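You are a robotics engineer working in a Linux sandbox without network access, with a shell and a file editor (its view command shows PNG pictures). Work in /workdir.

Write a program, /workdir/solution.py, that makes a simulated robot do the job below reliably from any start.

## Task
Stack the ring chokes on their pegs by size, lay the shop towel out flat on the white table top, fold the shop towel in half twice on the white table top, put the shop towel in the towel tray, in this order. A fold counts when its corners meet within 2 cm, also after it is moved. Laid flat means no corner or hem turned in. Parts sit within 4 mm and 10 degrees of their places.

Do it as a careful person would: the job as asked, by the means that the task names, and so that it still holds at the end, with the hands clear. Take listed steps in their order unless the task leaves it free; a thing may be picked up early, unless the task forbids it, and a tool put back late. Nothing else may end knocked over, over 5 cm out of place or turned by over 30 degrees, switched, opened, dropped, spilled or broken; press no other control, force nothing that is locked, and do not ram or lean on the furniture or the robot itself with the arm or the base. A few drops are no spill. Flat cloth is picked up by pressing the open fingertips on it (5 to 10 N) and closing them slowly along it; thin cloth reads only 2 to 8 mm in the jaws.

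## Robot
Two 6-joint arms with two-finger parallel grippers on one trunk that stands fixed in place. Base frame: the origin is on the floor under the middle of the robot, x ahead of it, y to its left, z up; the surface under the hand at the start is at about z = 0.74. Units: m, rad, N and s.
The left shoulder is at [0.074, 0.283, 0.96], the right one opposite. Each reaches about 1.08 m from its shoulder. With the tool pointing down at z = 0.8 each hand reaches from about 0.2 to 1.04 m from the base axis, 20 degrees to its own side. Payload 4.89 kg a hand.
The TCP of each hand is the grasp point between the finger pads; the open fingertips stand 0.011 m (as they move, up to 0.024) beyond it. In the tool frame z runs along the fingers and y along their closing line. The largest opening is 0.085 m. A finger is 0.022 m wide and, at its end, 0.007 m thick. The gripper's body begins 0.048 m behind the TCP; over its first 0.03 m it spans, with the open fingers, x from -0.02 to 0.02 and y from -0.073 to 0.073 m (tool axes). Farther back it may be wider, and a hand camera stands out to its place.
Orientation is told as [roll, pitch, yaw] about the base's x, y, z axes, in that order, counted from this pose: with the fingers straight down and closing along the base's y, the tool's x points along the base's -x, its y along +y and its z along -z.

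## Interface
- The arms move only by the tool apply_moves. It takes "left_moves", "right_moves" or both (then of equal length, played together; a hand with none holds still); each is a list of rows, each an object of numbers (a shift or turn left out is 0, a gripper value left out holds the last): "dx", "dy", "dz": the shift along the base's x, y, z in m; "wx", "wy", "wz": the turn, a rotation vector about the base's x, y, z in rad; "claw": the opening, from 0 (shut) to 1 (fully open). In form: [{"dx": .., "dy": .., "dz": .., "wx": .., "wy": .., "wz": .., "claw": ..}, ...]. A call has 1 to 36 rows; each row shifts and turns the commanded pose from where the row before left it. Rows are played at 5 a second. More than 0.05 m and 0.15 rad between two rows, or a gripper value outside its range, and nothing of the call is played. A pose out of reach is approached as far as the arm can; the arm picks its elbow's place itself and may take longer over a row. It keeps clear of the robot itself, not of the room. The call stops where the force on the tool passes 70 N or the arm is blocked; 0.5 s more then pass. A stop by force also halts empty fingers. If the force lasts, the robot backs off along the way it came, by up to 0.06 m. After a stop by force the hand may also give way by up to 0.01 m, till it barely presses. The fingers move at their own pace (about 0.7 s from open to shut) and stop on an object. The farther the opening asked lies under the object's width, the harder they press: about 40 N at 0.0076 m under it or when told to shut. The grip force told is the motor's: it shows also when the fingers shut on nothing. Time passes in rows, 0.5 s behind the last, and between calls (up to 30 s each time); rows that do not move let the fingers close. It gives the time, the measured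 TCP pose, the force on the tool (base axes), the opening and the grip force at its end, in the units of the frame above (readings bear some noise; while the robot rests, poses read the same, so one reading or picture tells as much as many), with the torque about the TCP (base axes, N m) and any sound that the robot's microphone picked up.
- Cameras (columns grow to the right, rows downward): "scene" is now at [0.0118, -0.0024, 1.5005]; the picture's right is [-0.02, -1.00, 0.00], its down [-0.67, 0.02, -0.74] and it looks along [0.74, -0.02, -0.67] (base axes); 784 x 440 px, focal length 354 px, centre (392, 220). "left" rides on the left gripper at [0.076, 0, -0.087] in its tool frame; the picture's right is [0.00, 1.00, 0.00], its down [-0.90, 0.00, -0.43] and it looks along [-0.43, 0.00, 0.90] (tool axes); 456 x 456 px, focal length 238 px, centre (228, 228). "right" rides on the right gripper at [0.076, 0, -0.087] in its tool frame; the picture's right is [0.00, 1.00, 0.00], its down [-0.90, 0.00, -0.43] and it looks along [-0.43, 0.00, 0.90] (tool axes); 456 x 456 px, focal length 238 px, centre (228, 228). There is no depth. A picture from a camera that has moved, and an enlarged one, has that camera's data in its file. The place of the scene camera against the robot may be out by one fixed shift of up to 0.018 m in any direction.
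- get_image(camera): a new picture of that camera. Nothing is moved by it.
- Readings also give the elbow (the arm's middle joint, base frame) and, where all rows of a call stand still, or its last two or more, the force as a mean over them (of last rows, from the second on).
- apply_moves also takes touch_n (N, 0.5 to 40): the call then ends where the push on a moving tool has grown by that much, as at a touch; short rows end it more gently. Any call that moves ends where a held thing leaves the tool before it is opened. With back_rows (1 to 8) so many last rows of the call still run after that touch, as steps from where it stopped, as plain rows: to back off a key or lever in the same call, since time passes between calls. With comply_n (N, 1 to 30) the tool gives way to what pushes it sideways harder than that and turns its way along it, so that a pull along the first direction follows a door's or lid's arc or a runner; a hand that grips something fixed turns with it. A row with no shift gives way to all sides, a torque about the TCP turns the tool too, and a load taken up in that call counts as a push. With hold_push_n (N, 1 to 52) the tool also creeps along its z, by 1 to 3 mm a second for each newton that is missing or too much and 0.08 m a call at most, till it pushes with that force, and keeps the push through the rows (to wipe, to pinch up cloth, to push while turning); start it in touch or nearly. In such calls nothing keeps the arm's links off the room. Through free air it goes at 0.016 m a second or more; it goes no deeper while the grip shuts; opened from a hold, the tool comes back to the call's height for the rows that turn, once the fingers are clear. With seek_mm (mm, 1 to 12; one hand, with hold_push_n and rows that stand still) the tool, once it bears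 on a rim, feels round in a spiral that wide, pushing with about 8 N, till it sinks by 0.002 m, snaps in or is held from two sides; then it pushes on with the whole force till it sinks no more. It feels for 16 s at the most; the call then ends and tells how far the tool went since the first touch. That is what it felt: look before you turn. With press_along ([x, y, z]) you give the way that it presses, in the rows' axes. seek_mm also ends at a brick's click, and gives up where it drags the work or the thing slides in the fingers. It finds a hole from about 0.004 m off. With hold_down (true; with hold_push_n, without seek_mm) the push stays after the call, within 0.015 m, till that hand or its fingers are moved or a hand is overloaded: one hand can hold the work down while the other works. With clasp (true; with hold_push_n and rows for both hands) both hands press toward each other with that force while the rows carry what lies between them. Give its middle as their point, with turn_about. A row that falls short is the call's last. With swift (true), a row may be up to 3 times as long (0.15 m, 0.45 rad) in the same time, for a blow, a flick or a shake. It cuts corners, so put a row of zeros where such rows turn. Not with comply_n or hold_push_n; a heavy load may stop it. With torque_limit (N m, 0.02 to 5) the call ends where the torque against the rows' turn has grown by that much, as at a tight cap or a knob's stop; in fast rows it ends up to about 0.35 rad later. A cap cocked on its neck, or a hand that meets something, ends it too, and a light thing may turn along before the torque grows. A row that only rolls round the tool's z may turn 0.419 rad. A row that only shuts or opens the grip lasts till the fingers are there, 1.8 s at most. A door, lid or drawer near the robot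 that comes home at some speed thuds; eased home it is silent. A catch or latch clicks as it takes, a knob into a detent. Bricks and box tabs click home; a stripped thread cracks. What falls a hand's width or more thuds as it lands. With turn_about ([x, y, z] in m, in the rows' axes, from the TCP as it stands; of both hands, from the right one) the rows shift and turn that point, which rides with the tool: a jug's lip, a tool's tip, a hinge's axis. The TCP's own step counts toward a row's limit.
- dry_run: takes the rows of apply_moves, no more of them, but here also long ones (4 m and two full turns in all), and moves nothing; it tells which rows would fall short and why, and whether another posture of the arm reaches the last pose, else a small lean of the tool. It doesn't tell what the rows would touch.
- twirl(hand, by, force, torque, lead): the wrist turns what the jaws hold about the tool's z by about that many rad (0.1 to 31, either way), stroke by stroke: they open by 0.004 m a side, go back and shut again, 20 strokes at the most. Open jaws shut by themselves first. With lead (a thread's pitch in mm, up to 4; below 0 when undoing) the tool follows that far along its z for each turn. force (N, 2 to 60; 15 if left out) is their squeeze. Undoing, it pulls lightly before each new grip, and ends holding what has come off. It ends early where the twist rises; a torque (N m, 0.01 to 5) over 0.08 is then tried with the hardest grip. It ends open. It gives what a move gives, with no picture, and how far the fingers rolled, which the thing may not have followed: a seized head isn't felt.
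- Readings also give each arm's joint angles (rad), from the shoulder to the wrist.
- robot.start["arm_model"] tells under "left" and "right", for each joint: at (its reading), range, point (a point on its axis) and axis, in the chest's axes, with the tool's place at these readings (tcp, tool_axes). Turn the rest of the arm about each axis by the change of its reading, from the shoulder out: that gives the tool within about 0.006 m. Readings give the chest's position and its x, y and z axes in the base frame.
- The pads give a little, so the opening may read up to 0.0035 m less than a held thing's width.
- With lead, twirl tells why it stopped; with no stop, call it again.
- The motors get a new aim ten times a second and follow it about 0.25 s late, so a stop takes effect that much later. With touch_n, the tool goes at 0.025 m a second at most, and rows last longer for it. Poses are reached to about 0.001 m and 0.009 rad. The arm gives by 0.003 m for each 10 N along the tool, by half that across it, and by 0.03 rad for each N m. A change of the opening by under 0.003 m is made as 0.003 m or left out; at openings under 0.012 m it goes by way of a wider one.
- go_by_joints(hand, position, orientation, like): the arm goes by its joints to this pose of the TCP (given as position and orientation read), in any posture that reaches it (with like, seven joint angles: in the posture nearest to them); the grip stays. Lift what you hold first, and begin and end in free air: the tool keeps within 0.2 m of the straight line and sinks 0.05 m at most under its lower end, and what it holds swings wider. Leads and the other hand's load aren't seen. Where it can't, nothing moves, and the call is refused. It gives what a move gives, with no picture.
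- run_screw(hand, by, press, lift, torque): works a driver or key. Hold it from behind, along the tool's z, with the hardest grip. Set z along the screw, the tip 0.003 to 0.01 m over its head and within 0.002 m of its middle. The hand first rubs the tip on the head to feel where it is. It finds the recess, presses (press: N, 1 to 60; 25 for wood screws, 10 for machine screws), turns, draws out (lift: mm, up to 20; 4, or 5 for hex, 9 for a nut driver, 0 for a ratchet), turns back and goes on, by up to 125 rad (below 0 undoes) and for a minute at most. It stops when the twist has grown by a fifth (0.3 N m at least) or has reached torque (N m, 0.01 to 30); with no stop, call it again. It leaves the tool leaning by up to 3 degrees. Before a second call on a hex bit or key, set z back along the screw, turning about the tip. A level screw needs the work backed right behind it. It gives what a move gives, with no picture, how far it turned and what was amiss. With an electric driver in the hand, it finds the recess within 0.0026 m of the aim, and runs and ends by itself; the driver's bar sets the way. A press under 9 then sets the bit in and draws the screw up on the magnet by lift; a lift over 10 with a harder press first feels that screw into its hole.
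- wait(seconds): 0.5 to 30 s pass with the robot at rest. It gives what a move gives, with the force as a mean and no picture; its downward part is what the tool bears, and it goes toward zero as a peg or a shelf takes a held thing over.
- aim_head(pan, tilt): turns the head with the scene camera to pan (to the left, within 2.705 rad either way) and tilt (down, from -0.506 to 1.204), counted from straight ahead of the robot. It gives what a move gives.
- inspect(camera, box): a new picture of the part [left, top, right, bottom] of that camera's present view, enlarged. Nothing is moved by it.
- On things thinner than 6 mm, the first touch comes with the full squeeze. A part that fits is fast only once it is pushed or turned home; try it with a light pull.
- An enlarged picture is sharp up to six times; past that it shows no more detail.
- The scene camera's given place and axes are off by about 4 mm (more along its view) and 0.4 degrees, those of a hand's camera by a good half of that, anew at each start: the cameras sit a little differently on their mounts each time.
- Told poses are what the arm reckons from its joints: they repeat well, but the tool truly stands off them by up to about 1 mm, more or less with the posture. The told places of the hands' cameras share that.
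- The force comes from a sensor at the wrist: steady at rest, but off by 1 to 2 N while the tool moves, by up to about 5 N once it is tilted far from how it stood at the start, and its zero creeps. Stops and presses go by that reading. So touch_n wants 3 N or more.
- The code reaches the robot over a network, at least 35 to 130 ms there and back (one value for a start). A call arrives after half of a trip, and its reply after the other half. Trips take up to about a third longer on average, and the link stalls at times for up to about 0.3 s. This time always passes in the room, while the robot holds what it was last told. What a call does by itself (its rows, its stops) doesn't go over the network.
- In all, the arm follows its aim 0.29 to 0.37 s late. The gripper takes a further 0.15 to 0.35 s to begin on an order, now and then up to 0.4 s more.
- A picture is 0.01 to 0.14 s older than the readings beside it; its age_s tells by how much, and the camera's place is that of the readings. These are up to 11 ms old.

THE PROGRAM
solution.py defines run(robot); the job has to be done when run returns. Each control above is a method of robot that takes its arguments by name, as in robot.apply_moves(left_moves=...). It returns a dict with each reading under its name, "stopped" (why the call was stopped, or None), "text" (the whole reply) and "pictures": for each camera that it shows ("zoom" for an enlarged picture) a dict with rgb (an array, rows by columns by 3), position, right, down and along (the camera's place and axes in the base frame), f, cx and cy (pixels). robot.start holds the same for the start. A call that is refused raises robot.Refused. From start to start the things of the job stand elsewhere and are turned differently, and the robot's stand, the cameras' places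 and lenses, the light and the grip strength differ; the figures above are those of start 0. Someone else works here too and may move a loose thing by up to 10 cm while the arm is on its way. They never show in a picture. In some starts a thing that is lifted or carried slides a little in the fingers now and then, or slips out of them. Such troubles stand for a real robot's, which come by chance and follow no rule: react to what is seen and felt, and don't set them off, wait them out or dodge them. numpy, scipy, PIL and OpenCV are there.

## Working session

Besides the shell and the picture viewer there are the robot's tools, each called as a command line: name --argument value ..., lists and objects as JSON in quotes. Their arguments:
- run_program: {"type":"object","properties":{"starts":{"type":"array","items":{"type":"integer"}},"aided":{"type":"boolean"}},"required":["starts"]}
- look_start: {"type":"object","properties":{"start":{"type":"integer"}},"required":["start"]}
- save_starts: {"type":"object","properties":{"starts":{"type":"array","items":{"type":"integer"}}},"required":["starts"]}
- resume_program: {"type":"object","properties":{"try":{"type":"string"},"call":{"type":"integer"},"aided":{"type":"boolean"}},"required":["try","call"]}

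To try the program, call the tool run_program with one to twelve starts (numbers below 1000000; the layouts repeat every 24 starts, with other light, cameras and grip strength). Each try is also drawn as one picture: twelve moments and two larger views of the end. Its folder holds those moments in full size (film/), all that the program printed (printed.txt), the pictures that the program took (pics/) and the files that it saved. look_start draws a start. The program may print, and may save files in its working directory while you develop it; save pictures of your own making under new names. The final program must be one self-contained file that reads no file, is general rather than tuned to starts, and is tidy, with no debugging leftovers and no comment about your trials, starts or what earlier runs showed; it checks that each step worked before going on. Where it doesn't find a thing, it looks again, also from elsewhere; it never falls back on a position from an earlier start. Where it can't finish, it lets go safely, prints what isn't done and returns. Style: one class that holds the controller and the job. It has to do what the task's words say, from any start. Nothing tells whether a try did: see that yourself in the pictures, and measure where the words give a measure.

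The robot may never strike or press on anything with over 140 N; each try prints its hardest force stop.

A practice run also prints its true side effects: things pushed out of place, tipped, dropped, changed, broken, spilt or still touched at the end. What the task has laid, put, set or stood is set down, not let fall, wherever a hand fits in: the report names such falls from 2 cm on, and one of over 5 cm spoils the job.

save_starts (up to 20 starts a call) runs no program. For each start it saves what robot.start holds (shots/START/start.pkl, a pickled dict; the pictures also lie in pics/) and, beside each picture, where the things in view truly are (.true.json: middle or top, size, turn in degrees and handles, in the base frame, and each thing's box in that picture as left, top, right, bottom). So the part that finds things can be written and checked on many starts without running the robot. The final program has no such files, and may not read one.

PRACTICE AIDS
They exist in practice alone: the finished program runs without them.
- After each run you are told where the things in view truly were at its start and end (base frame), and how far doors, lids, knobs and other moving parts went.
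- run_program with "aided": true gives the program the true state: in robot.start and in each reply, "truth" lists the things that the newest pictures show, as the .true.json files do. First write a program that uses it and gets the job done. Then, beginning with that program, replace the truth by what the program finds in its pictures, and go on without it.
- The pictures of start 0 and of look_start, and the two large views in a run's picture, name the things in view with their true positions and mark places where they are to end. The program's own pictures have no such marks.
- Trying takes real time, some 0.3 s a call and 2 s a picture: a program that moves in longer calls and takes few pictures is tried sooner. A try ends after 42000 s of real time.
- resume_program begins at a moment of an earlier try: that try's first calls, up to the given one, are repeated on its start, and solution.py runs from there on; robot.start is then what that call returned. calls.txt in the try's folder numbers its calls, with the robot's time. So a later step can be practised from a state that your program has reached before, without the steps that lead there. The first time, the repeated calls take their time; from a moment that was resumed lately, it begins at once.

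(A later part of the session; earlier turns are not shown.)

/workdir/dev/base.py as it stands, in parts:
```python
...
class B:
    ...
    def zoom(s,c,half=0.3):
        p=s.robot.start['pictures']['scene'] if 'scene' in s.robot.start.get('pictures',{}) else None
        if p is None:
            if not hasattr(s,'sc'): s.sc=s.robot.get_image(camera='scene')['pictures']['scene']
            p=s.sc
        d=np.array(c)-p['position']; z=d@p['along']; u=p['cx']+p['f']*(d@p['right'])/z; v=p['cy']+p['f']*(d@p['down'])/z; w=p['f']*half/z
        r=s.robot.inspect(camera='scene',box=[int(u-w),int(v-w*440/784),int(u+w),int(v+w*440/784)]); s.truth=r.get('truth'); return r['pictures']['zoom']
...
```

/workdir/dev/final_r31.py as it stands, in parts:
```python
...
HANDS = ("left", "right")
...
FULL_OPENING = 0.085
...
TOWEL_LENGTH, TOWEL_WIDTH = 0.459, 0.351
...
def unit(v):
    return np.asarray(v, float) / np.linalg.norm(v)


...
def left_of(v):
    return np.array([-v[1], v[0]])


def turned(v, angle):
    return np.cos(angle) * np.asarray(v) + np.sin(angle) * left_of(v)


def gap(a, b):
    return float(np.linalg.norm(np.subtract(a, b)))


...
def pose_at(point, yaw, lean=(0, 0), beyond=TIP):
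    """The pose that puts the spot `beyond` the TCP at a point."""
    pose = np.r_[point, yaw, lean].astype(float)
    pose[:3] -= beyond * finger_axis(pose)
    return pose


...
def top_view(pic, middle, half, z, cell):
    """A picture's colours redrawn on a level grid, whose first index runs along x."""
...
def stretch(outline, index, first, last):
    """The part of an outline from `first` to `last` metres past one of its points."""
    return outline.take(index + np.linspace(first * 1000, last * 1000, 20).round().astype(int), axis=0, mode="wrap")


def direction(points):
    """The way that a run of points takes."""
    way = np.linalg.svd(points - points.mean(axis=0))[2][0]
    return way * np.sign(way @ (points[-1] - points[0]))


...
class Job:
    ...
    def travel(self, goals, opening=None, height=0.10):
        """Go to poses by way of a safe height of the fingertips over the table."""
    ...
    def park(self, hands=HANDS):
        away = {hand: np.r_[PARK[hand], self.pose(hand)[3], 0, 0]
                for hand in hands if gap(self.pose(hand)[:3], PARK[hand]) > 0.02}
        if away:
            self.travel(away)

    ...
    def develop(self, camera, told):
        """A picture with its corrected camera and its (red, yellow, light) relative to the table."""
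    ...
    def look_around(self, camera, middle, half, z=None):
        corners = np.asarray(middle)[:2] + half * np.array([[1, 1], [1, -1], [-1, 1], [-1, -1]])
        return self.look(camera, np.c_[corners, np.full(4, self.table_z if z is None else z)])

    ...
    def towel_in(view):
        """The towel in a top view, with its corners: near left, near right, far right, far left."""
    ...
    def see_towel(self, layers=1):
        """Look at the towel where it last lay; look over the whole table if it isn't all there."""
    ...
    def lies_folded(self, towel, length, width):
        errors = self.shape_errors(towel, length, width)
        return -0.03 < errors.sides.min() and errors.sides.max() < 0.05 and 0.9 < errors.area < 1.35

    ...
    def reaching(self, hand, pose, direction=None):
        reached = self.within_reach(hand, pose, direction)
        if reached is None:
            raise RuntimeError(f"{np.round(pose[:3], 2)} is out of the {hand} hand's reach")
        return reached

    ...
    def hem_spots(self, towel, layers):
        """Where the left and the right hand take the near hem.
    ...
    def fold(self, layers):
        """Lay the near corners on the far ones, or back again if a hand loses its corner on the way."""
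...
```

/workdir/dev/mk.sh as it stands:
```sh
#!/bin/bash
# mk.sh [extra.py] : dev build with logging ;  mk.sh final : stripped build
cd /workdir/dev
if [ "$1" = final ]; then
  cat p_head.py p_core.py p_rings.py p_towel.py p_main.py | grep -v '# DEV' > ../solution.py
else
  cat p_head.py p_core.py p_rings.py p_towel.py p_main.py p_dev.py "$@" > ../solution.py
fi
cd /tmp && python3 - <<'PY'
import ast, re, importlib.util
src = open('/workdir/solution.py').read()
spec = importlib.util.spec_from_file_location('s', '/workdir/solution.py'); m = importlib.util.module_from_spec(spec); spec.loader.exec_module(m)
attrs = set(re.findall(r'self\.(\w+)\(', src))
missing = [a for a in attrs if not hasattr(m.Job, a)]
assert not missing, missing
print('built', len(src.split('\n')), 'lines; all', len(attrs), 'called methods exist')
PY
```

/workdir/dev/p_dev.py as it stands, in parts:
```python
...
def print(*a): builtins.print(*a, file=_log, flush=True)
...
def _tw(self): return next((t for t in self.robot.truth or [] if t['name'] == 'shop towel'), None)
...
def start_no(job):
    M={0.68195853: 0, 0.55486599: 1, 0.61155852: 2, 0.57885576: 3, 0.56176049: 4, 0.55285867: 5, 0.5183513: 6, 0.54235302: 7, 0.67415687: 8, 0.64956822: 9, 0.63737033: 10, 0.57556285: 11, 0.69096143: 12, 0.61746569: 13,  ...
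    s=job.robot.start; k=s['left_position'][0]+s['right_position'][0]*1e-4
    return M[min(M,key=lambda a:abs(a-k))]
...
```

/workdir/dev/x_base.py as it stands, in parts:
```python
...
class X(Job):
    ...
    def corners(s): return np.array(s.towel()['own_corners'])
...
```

View /workdir/dev/v.png

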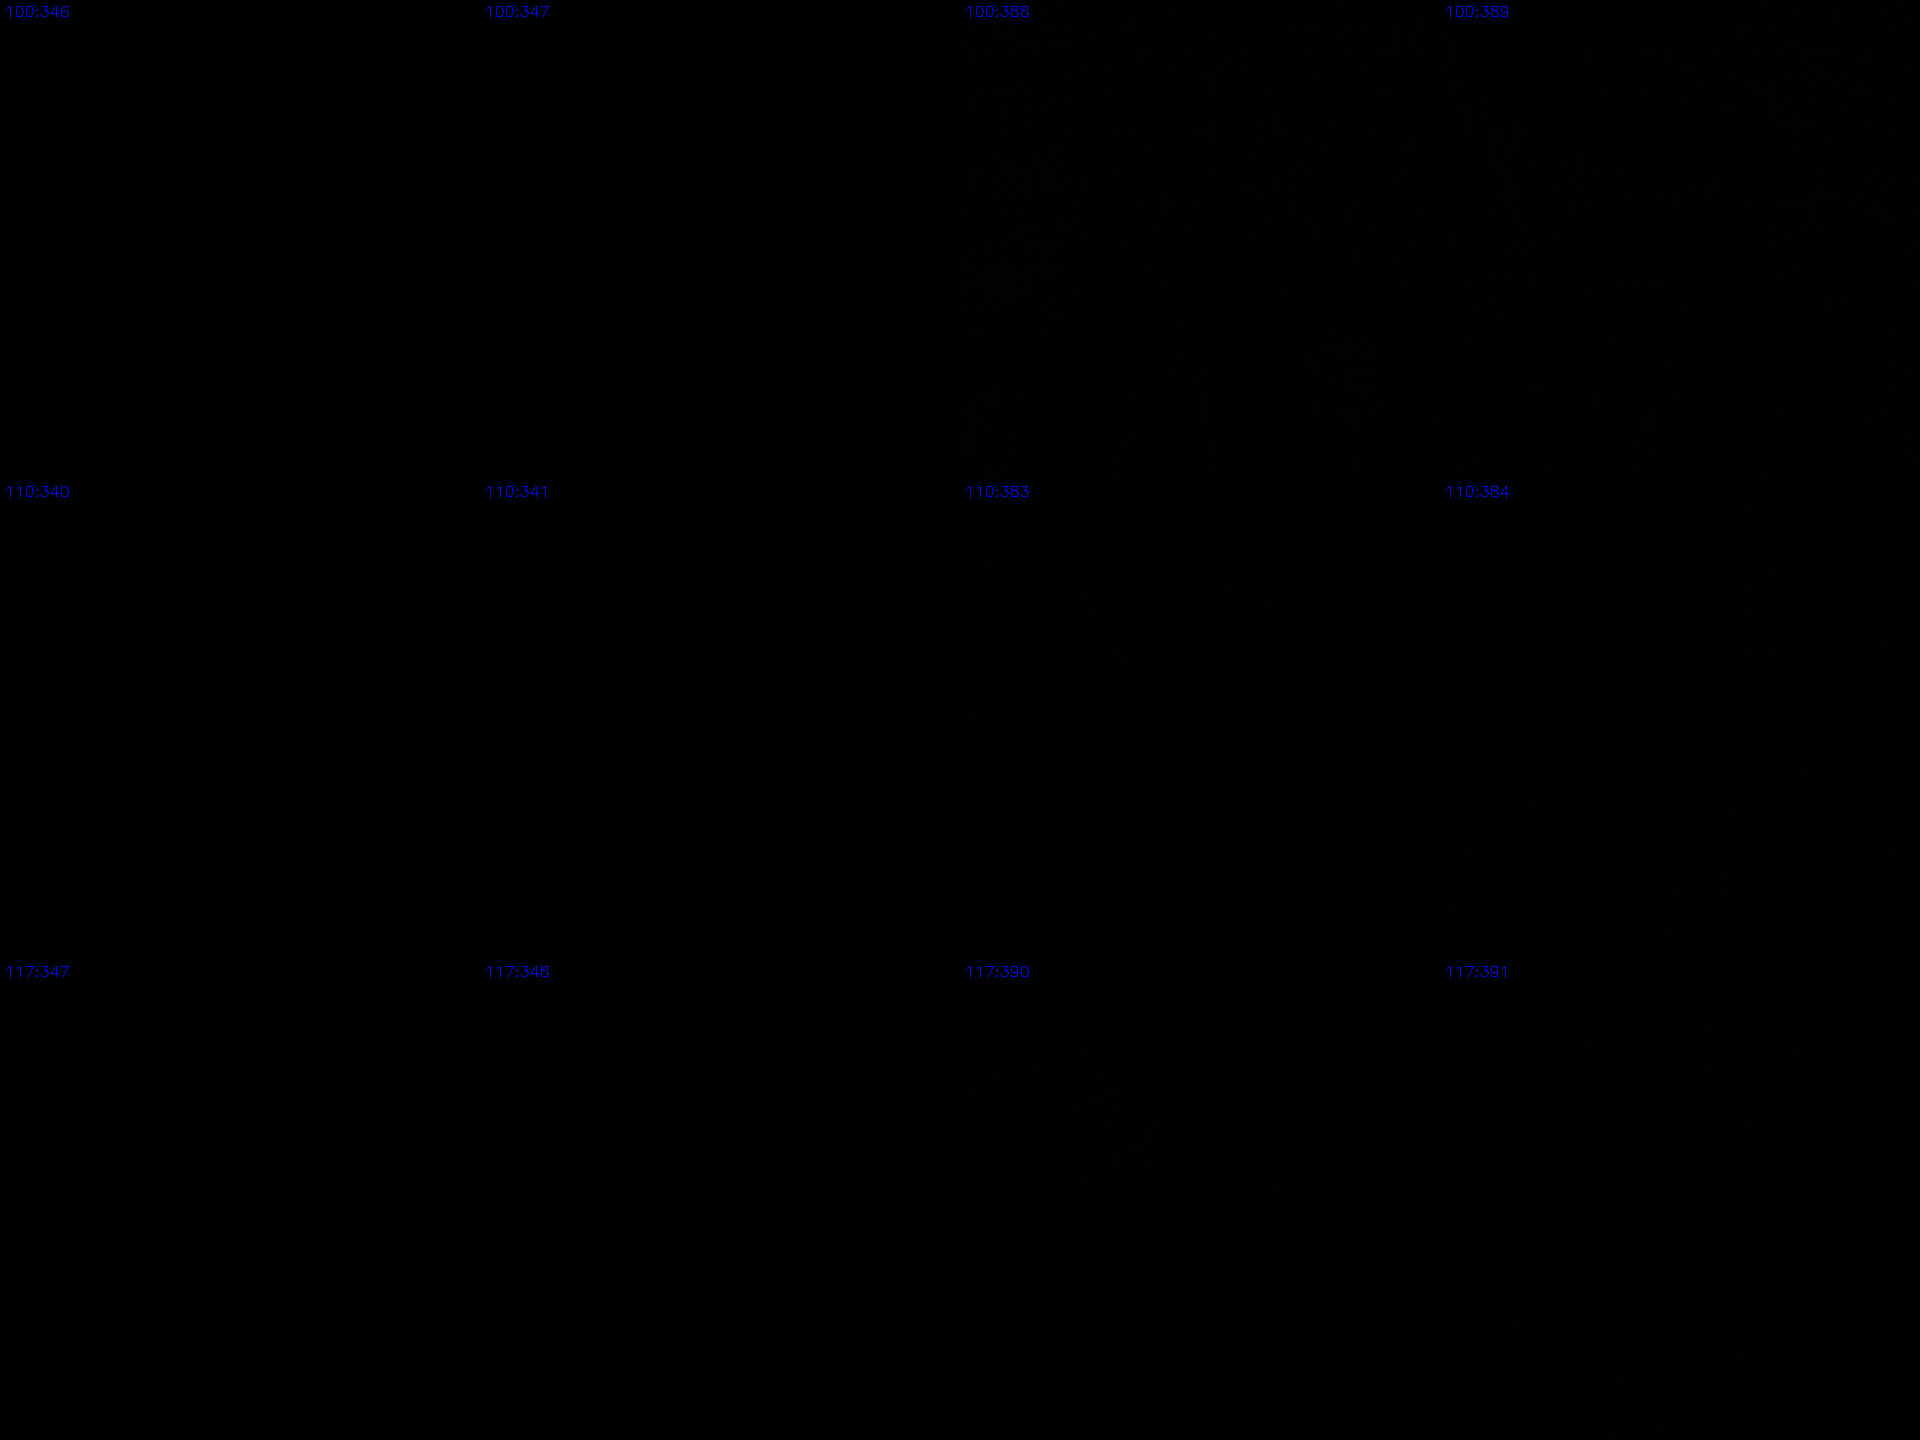

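```bash
cd /workdir; python3 - <<'EOF'
import glob,json,cv2,numpy as np
T=[]
for s in (100,110):
    F=sorted(glob.glob(f'runs/030_start{s}/pics/*zoom.json')); J=[json.load(open(f)) for f in F]
    H=[i for i,j in enumerate(J) if j['position'][2]<1.4][-4:]
    row=[]
    for i in H[:3]:
        im=cv2.imread(F[i][:-4]+'png'); im=cv2.resize(im,(560,560),interpolation=cv2.INTER_AREA); im=np.clip(im*(200./np.percentile(im,90)),0,255).astype(np.uint8)
        cv2.putText(im,f'{s}:{F[i][-13:-10]}',(4,16),0,.5,(255,0,0),1); row.append(im)
    T.append(np.hstack(row))
cv2.imwrite('dev/v.png',np.vstack(T))
EOF
```

```text
(no output)
```

View /workdir/dev/v.png

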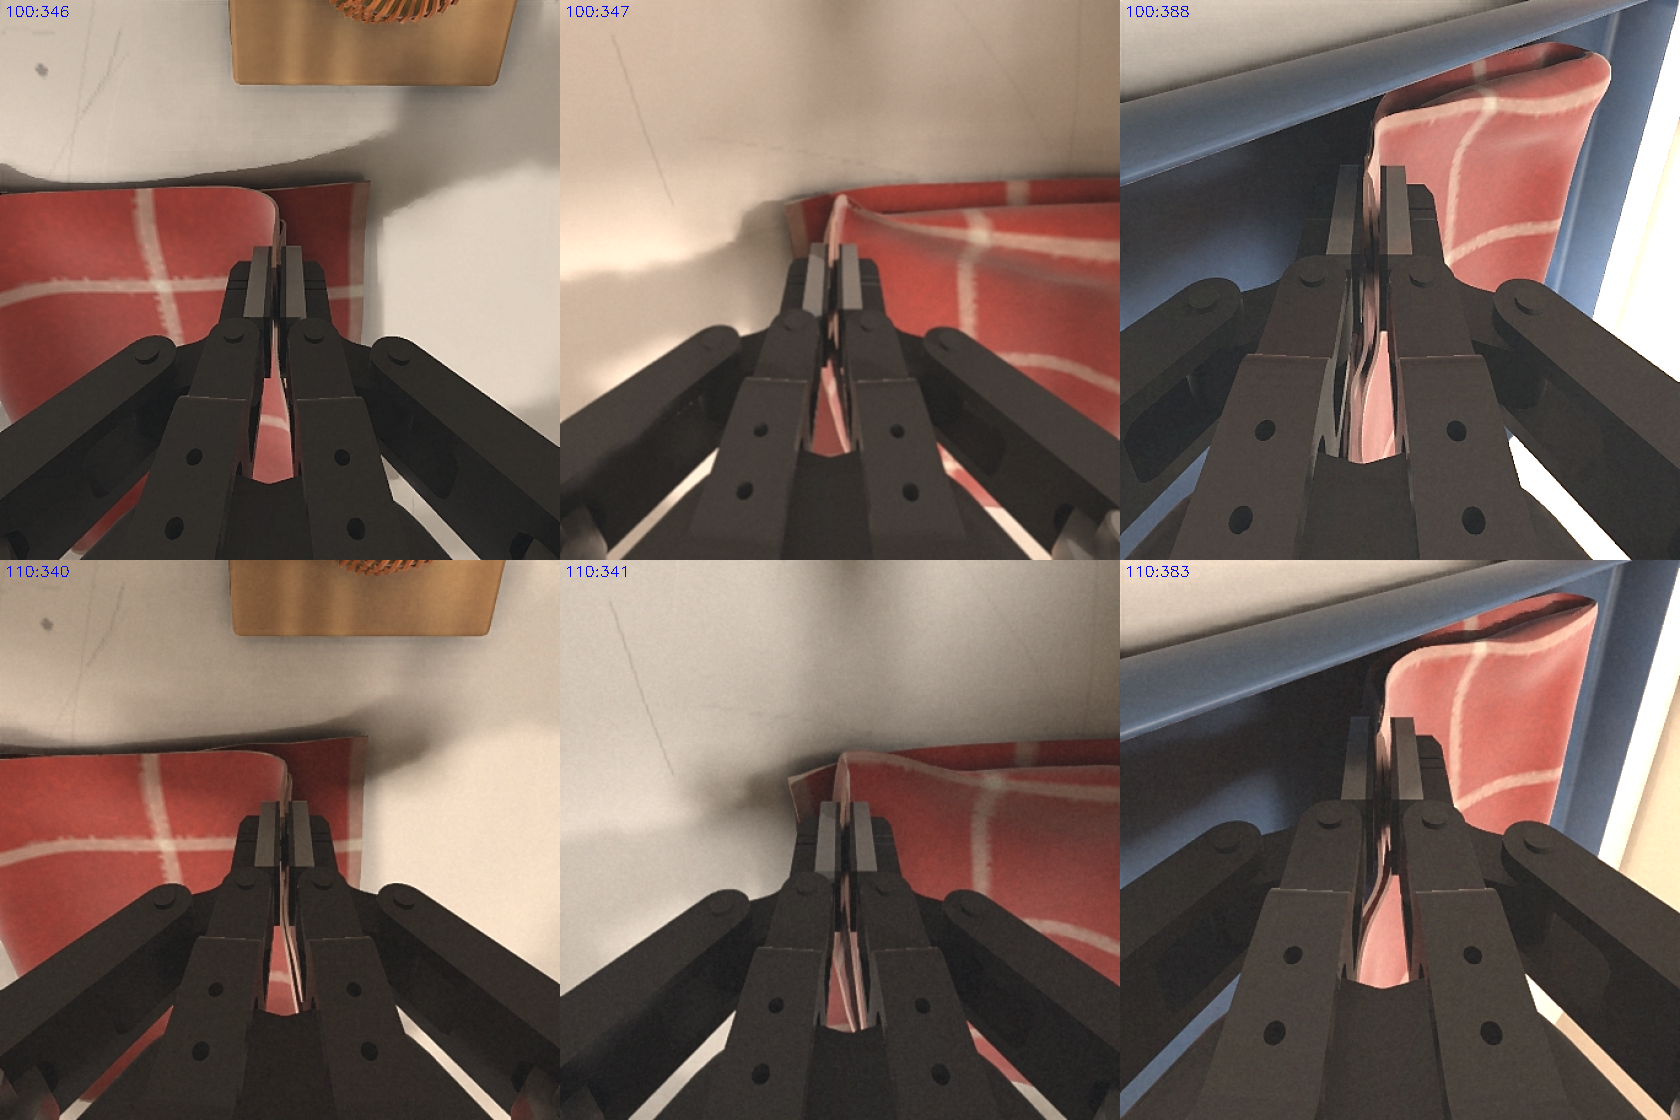

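```bash
cd /workdir; cat > dev/bow.py <<'EOF'
# bow.py run : crease-end mismatch predicted from the picture before fold 2 (uncorrected camera)
import sys,glob,json,re,cv2,numpy as np,importlib.util
spec=importlib.util.spec_from_file_location('s','/workdir/dev/final_r31.py'); m=importlib.util.module_from_spec(spec); spec.loader.exec_module(m)
np.set_printoptions(precision=0,suppress=True,linewidth=200)
for d in sorted(glob.glob(f'runs/{sys.argv[1]}_start*')):
    job=object.__new__(m.Job); job.mount={'scene':np.zeros(6)}; job.white={}; job.table_z=.74; job.table=np.array([[.6,-.7],[1.18,.45]])
    S=[]
    for f in sorted(glob.glob(d+'/pics/*zoom.png'))[-25:-13]:
        t=json.load(open(f[:-3]+'json')); t={k:np.array(v) for k,v in t.items()}; t['rgb']=cv2.imread(f)[...,::-1]
        pic=job.develop('scene',t); w=job.towel_in(m.top_view(pic,(.83,-.06),.3,.744,.001))
        if w: S.append(w)
    job.hem_end=int(d[-3:] in('204','217')); h=job.hem_end
    flat=[w for w in S if w.area>.15][-1]; c=flat.corners; way=m.unit(m.unit(c[3]-c[1])+m.unit(c[2]-c[0])); out=[]
    for a in (1,3):
        side=np.roll(flat.outline,-flat.indices[a],axis=0)[:(flat.indices[(a+1)%4]-flat.indices[a])%len(flat.outline)]
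        out.append((side[len(side)//2-15:len(side)//2+15].mean(0)-(c[a]+c[(a+1)%4])/2)@m.left_of(way))
    s=f'{d[-3:]} bow {np.array(out)*1000}'
    for w in [w for w in S if .07<w.area<.1 and w.sides[1]>.3][-2:]:
        hem=job.hem_spots(w,2); on=1-2*h; way=m.direction(m.stretch(w.outline,w.indices[1-h],.04*on,.31*on))
        s+=f' | near {(hem[h]-hem[1-h])@way*1000:.0f} far {(w.corners[3-h]-w.corners[2+h])@way*1000:.0f} corners {(w.corners[h]-w.corners[1-h])@way*1000:.0f}'
    print(s,flush=True)
EOF
python3 dev/bow.py 031 > /tmp/a.txt & python3 dev/bow.py 032 > /tmp/b.txt; wait; cat /tmp/a.txt /tmp/b.txt
```

```text
200 bow [ 5. 10.] | near 9 far -13 corners 0 | near 7 far -10 corners -0
201 bow [ 4. 10.] | near 9 far -13 corners 1 | near 5 far -15 corners -4
202 bow [ 3. 10.] | near 7 far -12 corners 1 | near 5 far -13 corners -3
203 bow [ 3. 10.] | near 10 far -9 corners 2 | near 7 far -9 corners -2
204 bow [-10.  -1.] | near 11 far -13 corners 6 | near 4 far -13 corners -3
205 bow [ 5. 10.] | near 10 far -13 corners 3 | near 5 far -11 corners -2
206 bow [ 6. 11.] | near 9 far -10 corners 2 | near 4 far -9 corners 1
207 bow [ 4. 11.] | near 9 far -14 corners 1 | near 6 far -14 corners -1
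208 bow [ 4. 11.] | near 9 far -11 corners 2 | near 5 far -12 corners -4
209 bow [ 4. 11.] | near 8 far -14 corners 0 | near 5 far -14 corners -3
210 bow [ 3. 11.] | near 8 far -17 corners 1 | near 4 far -16 corners -3
211 bow [ 5. 11.] | near 9 far -17 corners 2 | near 4 far -15 corners -3
212 bow [ 4. 10.] | near 12 far -0 corners 5 | near 7 far 0 corners -3
213 bow [ 4. 11.] | near 9 far -10 corners 1 | near 5 far -11 corners -2
214 bow [ 5. 11.] | near 9 far -14 corners 1 | near 6 far -14 corners -0
215 bow [ 5. 12.] | near 12 far -3 corners 2 | near 8 far -3 corners -2
216 bow [ 7. 10.] | near 8 far -15 corners 2 | near 6 far -15 corners 3
217 bow [ 7. 13.] | near -7 far -15 corners -15 | near -5 far -14 corners -18
218 bow [ 4. 10.] | near 7 far -15 corners 0 | near 5 far -16 corners -3
219 bow [ 3. 10.] | near 9 far -16 corners 3 | near 7 far -15 corners -1
220 bow [ 5. 11.] | near 12 far -3 corners 4 | near 5 far -5 corners -5
221 bow [ 3. 11.] | near 10 far 2 corners 3 | near 8 far 1 corners -1
222 bow [ 4. 11.] | near 10 far -9 corners 2 | near 7 far -9 corners -3
223 bow [4. 9.] | near 8 far -16 corners 0 | near 4 far -16 corners -2
```

```bash
cd /workdir
cat > dev/v33.py <<'EOF'

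STARTS33 = (1, 12, 0, 2, 3, 5, 7, 8, 9, 13, 14, 16)
VARS33 = ((.25, .65, 0), (.25, .65, 0), (0, 0, 0), (0, 0, 0), (.3, .3, 0), (.3, .3, 0), (.25, .65, 0), (.25, .65, 0), (.25, 1, 0), (.25, 1, 0), (.25, .25, .016), (.25, .25, .016))
def variant(job):
    n = start_no(job); job.P = VARS33[STARTS33.index(n)]; print('variant', n, job.P)
_fold_ends = Job.fold_ends
def fold_ends(self, towel, layers, starts):
    ends = _fold_ends(self, towel, layers, starts)
    if layers == 2:
        h, (k1, k2, rot) = self.hem_end, self.P
        way = unit(ends[0] - starts[0]); middle = (ends[h] + starts[h]) @ way / 2
        pivot = (ends[h] + starts[h]) / 2; way = turned(way, -rot * (1 - 2 * h) * np.sign(self.bow))
        ends = starts + np.outer(2 * ((pivot - starts) @ way), way)
        ends[h] -= k1 * 2 * self.bow * way; ends[1 - h] -= k2 * 2 * self.bow * way
    return ends
Job.fold_ends = fold_ends
def fold_once(self):
    towel = self.see_towel(); corners = towel.corners
    self.hem_end = int(gap(*corners[::2]) > gap(*corners[1::2]))
    middles = np.mean([stretch(towel.outline, towel.indices[k], 0.215, 0.245) for k in (1, 3)], axis=(0, 1))
    self.bow = (middles - corners.mean(axis=0))[1] * (1 - 2 * self.hem_end)
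    print('  bow', self.hem_end, round(self.bow * 1000, 1))
    self.fold(1)
    return self.lies_folded(self.see_towel(2), TOWEL_LENGTH / 2, TOWEL_WIDTH)
Job.fold_once = fold_once
def side_look(self, hand, spot, tip, yaw, lean, tag):
    try:
        self.travel({hand: self.reaching(hand, pose_at(tip, yaw, lean))}, opening=FULL_OPENING)
        self.look_around(hand, spot, 0.04, self.table_z + 0.015); print('  side', tag, self.robot.n, np.round(spot, 3).tolist(), _tw(self))
    except Exception as e: print('  side failed', e)
_fold_again = Job.fold_again
def fold_again(self):
    ok = _fold_again(self); h = self.hem_end; c = self.see_towel(4).corners[2 + h] - (0.025, 0); s = 2 * h - 1
    side_look(self, HANDS[1 - h], c, np.r_[c + (0, s * 0.04), self.table_z + 0.06 + 0.045 * h], -s * np.pi / 2, (0, -s * 0.6), 'fold'); self.park()
    return ok
Job.fold_again = fold_again
_lies_in_tray = Job.lies_in_tray
def lies_in_tray(self):
    ok = _lies_in_tray(self); h = self.hem_end; c = self.see_towel(4).corners[h]; s = 1 - 2 * h
    side_look(self, HANDS[h], c, np.r_[c + (0, s * 0.01), self.table_z + 0.08], -s * np.pi / 2, (0, 0), 'trayside')
    side_look(self, HANDS[h], c, np.r_[c - (0.04, 0), self.table_z + 0.075], 0, (0.55, 0), 'traynear'); self.park()
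    return ok
Job.lies_in_tray = lies_in_tray
EOF
bash dev/mk.sh v33.py; cat dev/t10.py
```

```text
built 1494 lines; all 96 called methods exist
from mock import *
j=mkjob(); j.robot.verbose=len(sys.argv)>1; j.park(); j.tray=TRAY; j.edge=j.felt_edge=.59; j.robot.n=0; j.vs_tray=lambda:''
j.peek=lambda tag,*a:print('  ',tag,j.state(HANDS))
for h in HANDS: j.robot.st[h+'_grasp_force']=0
def seq(*T):
    T=list(T); j.see_towel=lambda *a:fake(T.pop(0))
def sh(x0,x1,y0,y1): return [(x0,y1),(x0,y0),(x1,y0+.016),(x1,y1+.016)]
seq(rect(.64,.96,-.25,0),rect(.64,.96,-.25,0),rect(.55,.89,-.25,0),rect(.6,.92,-.25,0),rect(.57,.89,-.25,0),rect(.64,.99,-.33,.1),rect(.61,1.03,-.25,.1),rect(.61,1.03,-.25,.1),rect(.57,1.0,-.25,.1),rect(.588,1.047,-.27,.08),rect(.6,1.058,-.25,.1)); print('F'); t=j.lay_flat()
seq(sh(.6,1.058,-.27,.08),sh(.6,1.058,-.27,.08),sh(.57,1.028,-.27,.08),rect(.80,1.031,-.25,.1)); print('fold1'); print(j.fold_once(), j.hem_end)
HEM_READING[2]=HEM_READING[4]=(0,1)
P=rect(.74,.92,-.14,.09)
seq(rect(.80,1.031,-.25,.1),rect(.61,.96,-.14,.09),rect(.61,.96,-.14,.09),rect(.568,.926,-.14,.09),P,P); print('fold2'); print(j.fold_again())
def tray(y): return SimpleNamespace(middle=np.array([.795,y]),along=np.array([1.,0]),half=np.array([.151,.13]))
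TT=[tray(-.535),tray(-.535),tray(-.215),tray(-.215),tray(-.215),tray(-.535)]; j.see_tray=lambda:TT.pop(0)
I=rect(.7,.88,-.33,-.1)
seq(P,rect(.61,.79,-.045,.185),rect(.565,.74,-.045,.185),I,I); print('tray'); print(j.put_in_tray())
print(j.now['t'])
```

```bash
cd /workdir; ls; ls dev | head -100; cat dev/v33.py; wc -l dev/final_r31.py solution.py
```

```text
__pycache__
dev
pics
runs
shots
solution.py
start0
base.py
bow.py
c1.py
c2.py
c3.py
c4.py
c5.py
cat.py
col.py
crop.py
e1.py
e2.py
e3.py
e4.py
ed.py
f1.py
f2.py
f3.py
f4.py
final_r31.py
hc.py
ik.py
kin.py
lp.py
m0.png
m1.png
m_all.py
m_rings.py
mk.sh
mock.py
mont.py
off.py
old_head_r27.py
old_head_r30.py
old_main_r27.py
old_rings_r25.py
old_rings_r27.py
old_towel_pinch.py
old_towel_q1.py
old_towel_q2.py
old_towel_q3.py
old_towel_q4.py
old_towel_q5.py
old_towel_q6.py
old_towel_q7.py
ov.py
p_core.py
p_dev.py
p_head.py
p_main.py
p_rings.py
p_towel.py
rel.py
sc.py
seq.py
sk.py
st.py
stages.py
sum1.py
t1.py
t10.py
t11.py
t12.py
t13.py
t14.py
t15.py
t16.py
t17.py
t18.py
t19.py
t2.py
t20.py
t3.py
t4.py
t5.py
t6.py
t7.py
t8.py
t9.py
takes.py
top.py
tr.py
tv.py
v.png
v2.png
v26.py
v27.py
v33.py
variant.json
x1.py
x2.py
x3.py
x4.py
x5.py
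x6.py
x7.py
x8.py
x_base.py
x_base2.py
x_quick.py

STARTS33 = (1, 12, 0, 2, 3, 5, 7, 8, 9, 13, 14, 16)
VARS33 = ((.25, .65, 0), (.25, .65, 0), (0, 0, 0), (0, 0, 0), (.3, .3, 0), (.3, .3, 0), (.25, .65, 0), (.25, .65, 0), (.25, 1, 0), (.25, 1, 0), (.25, .25, .016), (.25, .25, .016))
def variant(job):
    n = start_no(job); job.P = VARS33[STARTS33.index(n)]; print('variant', n, job.P)
_fold_ends = Job.fold_ends
def fold_ends(self, towel, layers, starts):
    ends = _fold_ends(self, towel, layers, starts)
    if layers == 2:
        h, (k1, k2, rot) = self.hem_end, self.P
        way = unit(ends[0] - starts[0]); middle = (ends[h] + starts[h]) @ way / 2
        pivot = (ends[h] + starts[h]) / 2; way = turned(way, -rot * (1 - 2 * h) * np.sign(self.bow))
        ends = starts + np.outer(2 * ((pivot - starts) @ way), way)
        ends[h] -= k1 * 2 * self.bow * way; ends[1 - h] -= k2 * 2 * self.bow * way
    return ends
Job.fold_ends = fold_ends
def fold_once(self):
    towel = self.see_towel(); corners = towel.corners
    self.hem_end = int(gap(*corners[::2]) > gap(*corners[1::2]))
    middles = np.mean([stretch(towel.outline, towel.indices[k], 0.215, 0.245) for k in (1, 3)], axis=(0, 1))
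    self.bow = (middles - corners.mean(axis=0))[1] * (1 - 2 * self.hem_end)
    print('  bow', self.hem_end, round(self.bow * 1000, 1))
    self.fold(1)
    return self.lies_folded(self.see_towel(2), TOWEL_LENGTH / 2, TOWEL_WIDTH)
Job.fold_once = fold_once
def side_look(self, hand, spot, tip, yaw, lean, tag):
    try:
        self.travel({hand: self.reaching(hand, pose_at(tip, yaw, lean))}, opening=FULL_OPENING)
        self.look_around(hand, spot, 0.04, self.table_z + 0.015); print('  side', tag, self.robot.n, np.round(spot, 3).tolist(), _tw(self))
    except Exception as e: print('  side failed', e)
_fold_again = Job.fold_again
def fold_again(self):
    ok = _fold_again(self); h = self.hem_end; c = self.see_towel(4).corners[2 + h] - (0.025, 0); s = 2 * h - 1
    side_look(self, HANDS[1 - h], c, np.r_[c + (0, s * 0.04), self.table_z + 0.06 + 0.045 * h], -s * np.pi / 2, (0, -s * 0.6), 'fold'); self.park()
    return ok
Job.fold_again = fold_again
_lies_in_tray = Job.lies_in_tray
def lies_in_tray(self):
    ok = _lies_in_tray(self); h = self.hem_end; c = self.see_towel(4).corners[h]; s = 1 - 2 * h
    side_look(self, HANDS[h], c, np.r_[c + (0, s * 0.01), self.table_z + 0.08], -s * np.pi / 2, (0, 0), 'trayside')
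    side_look(self, HANDS[h], c, np.r_[c - (0.04, 0), self.table_z + 0.075], 0, (0.55, 0), 'traynear'); self.park()
    return ok
Job.lies_in_tray = lies_in_tray
  1354 dev/final_r31.py
  1493 solution.py
  2847 total
```

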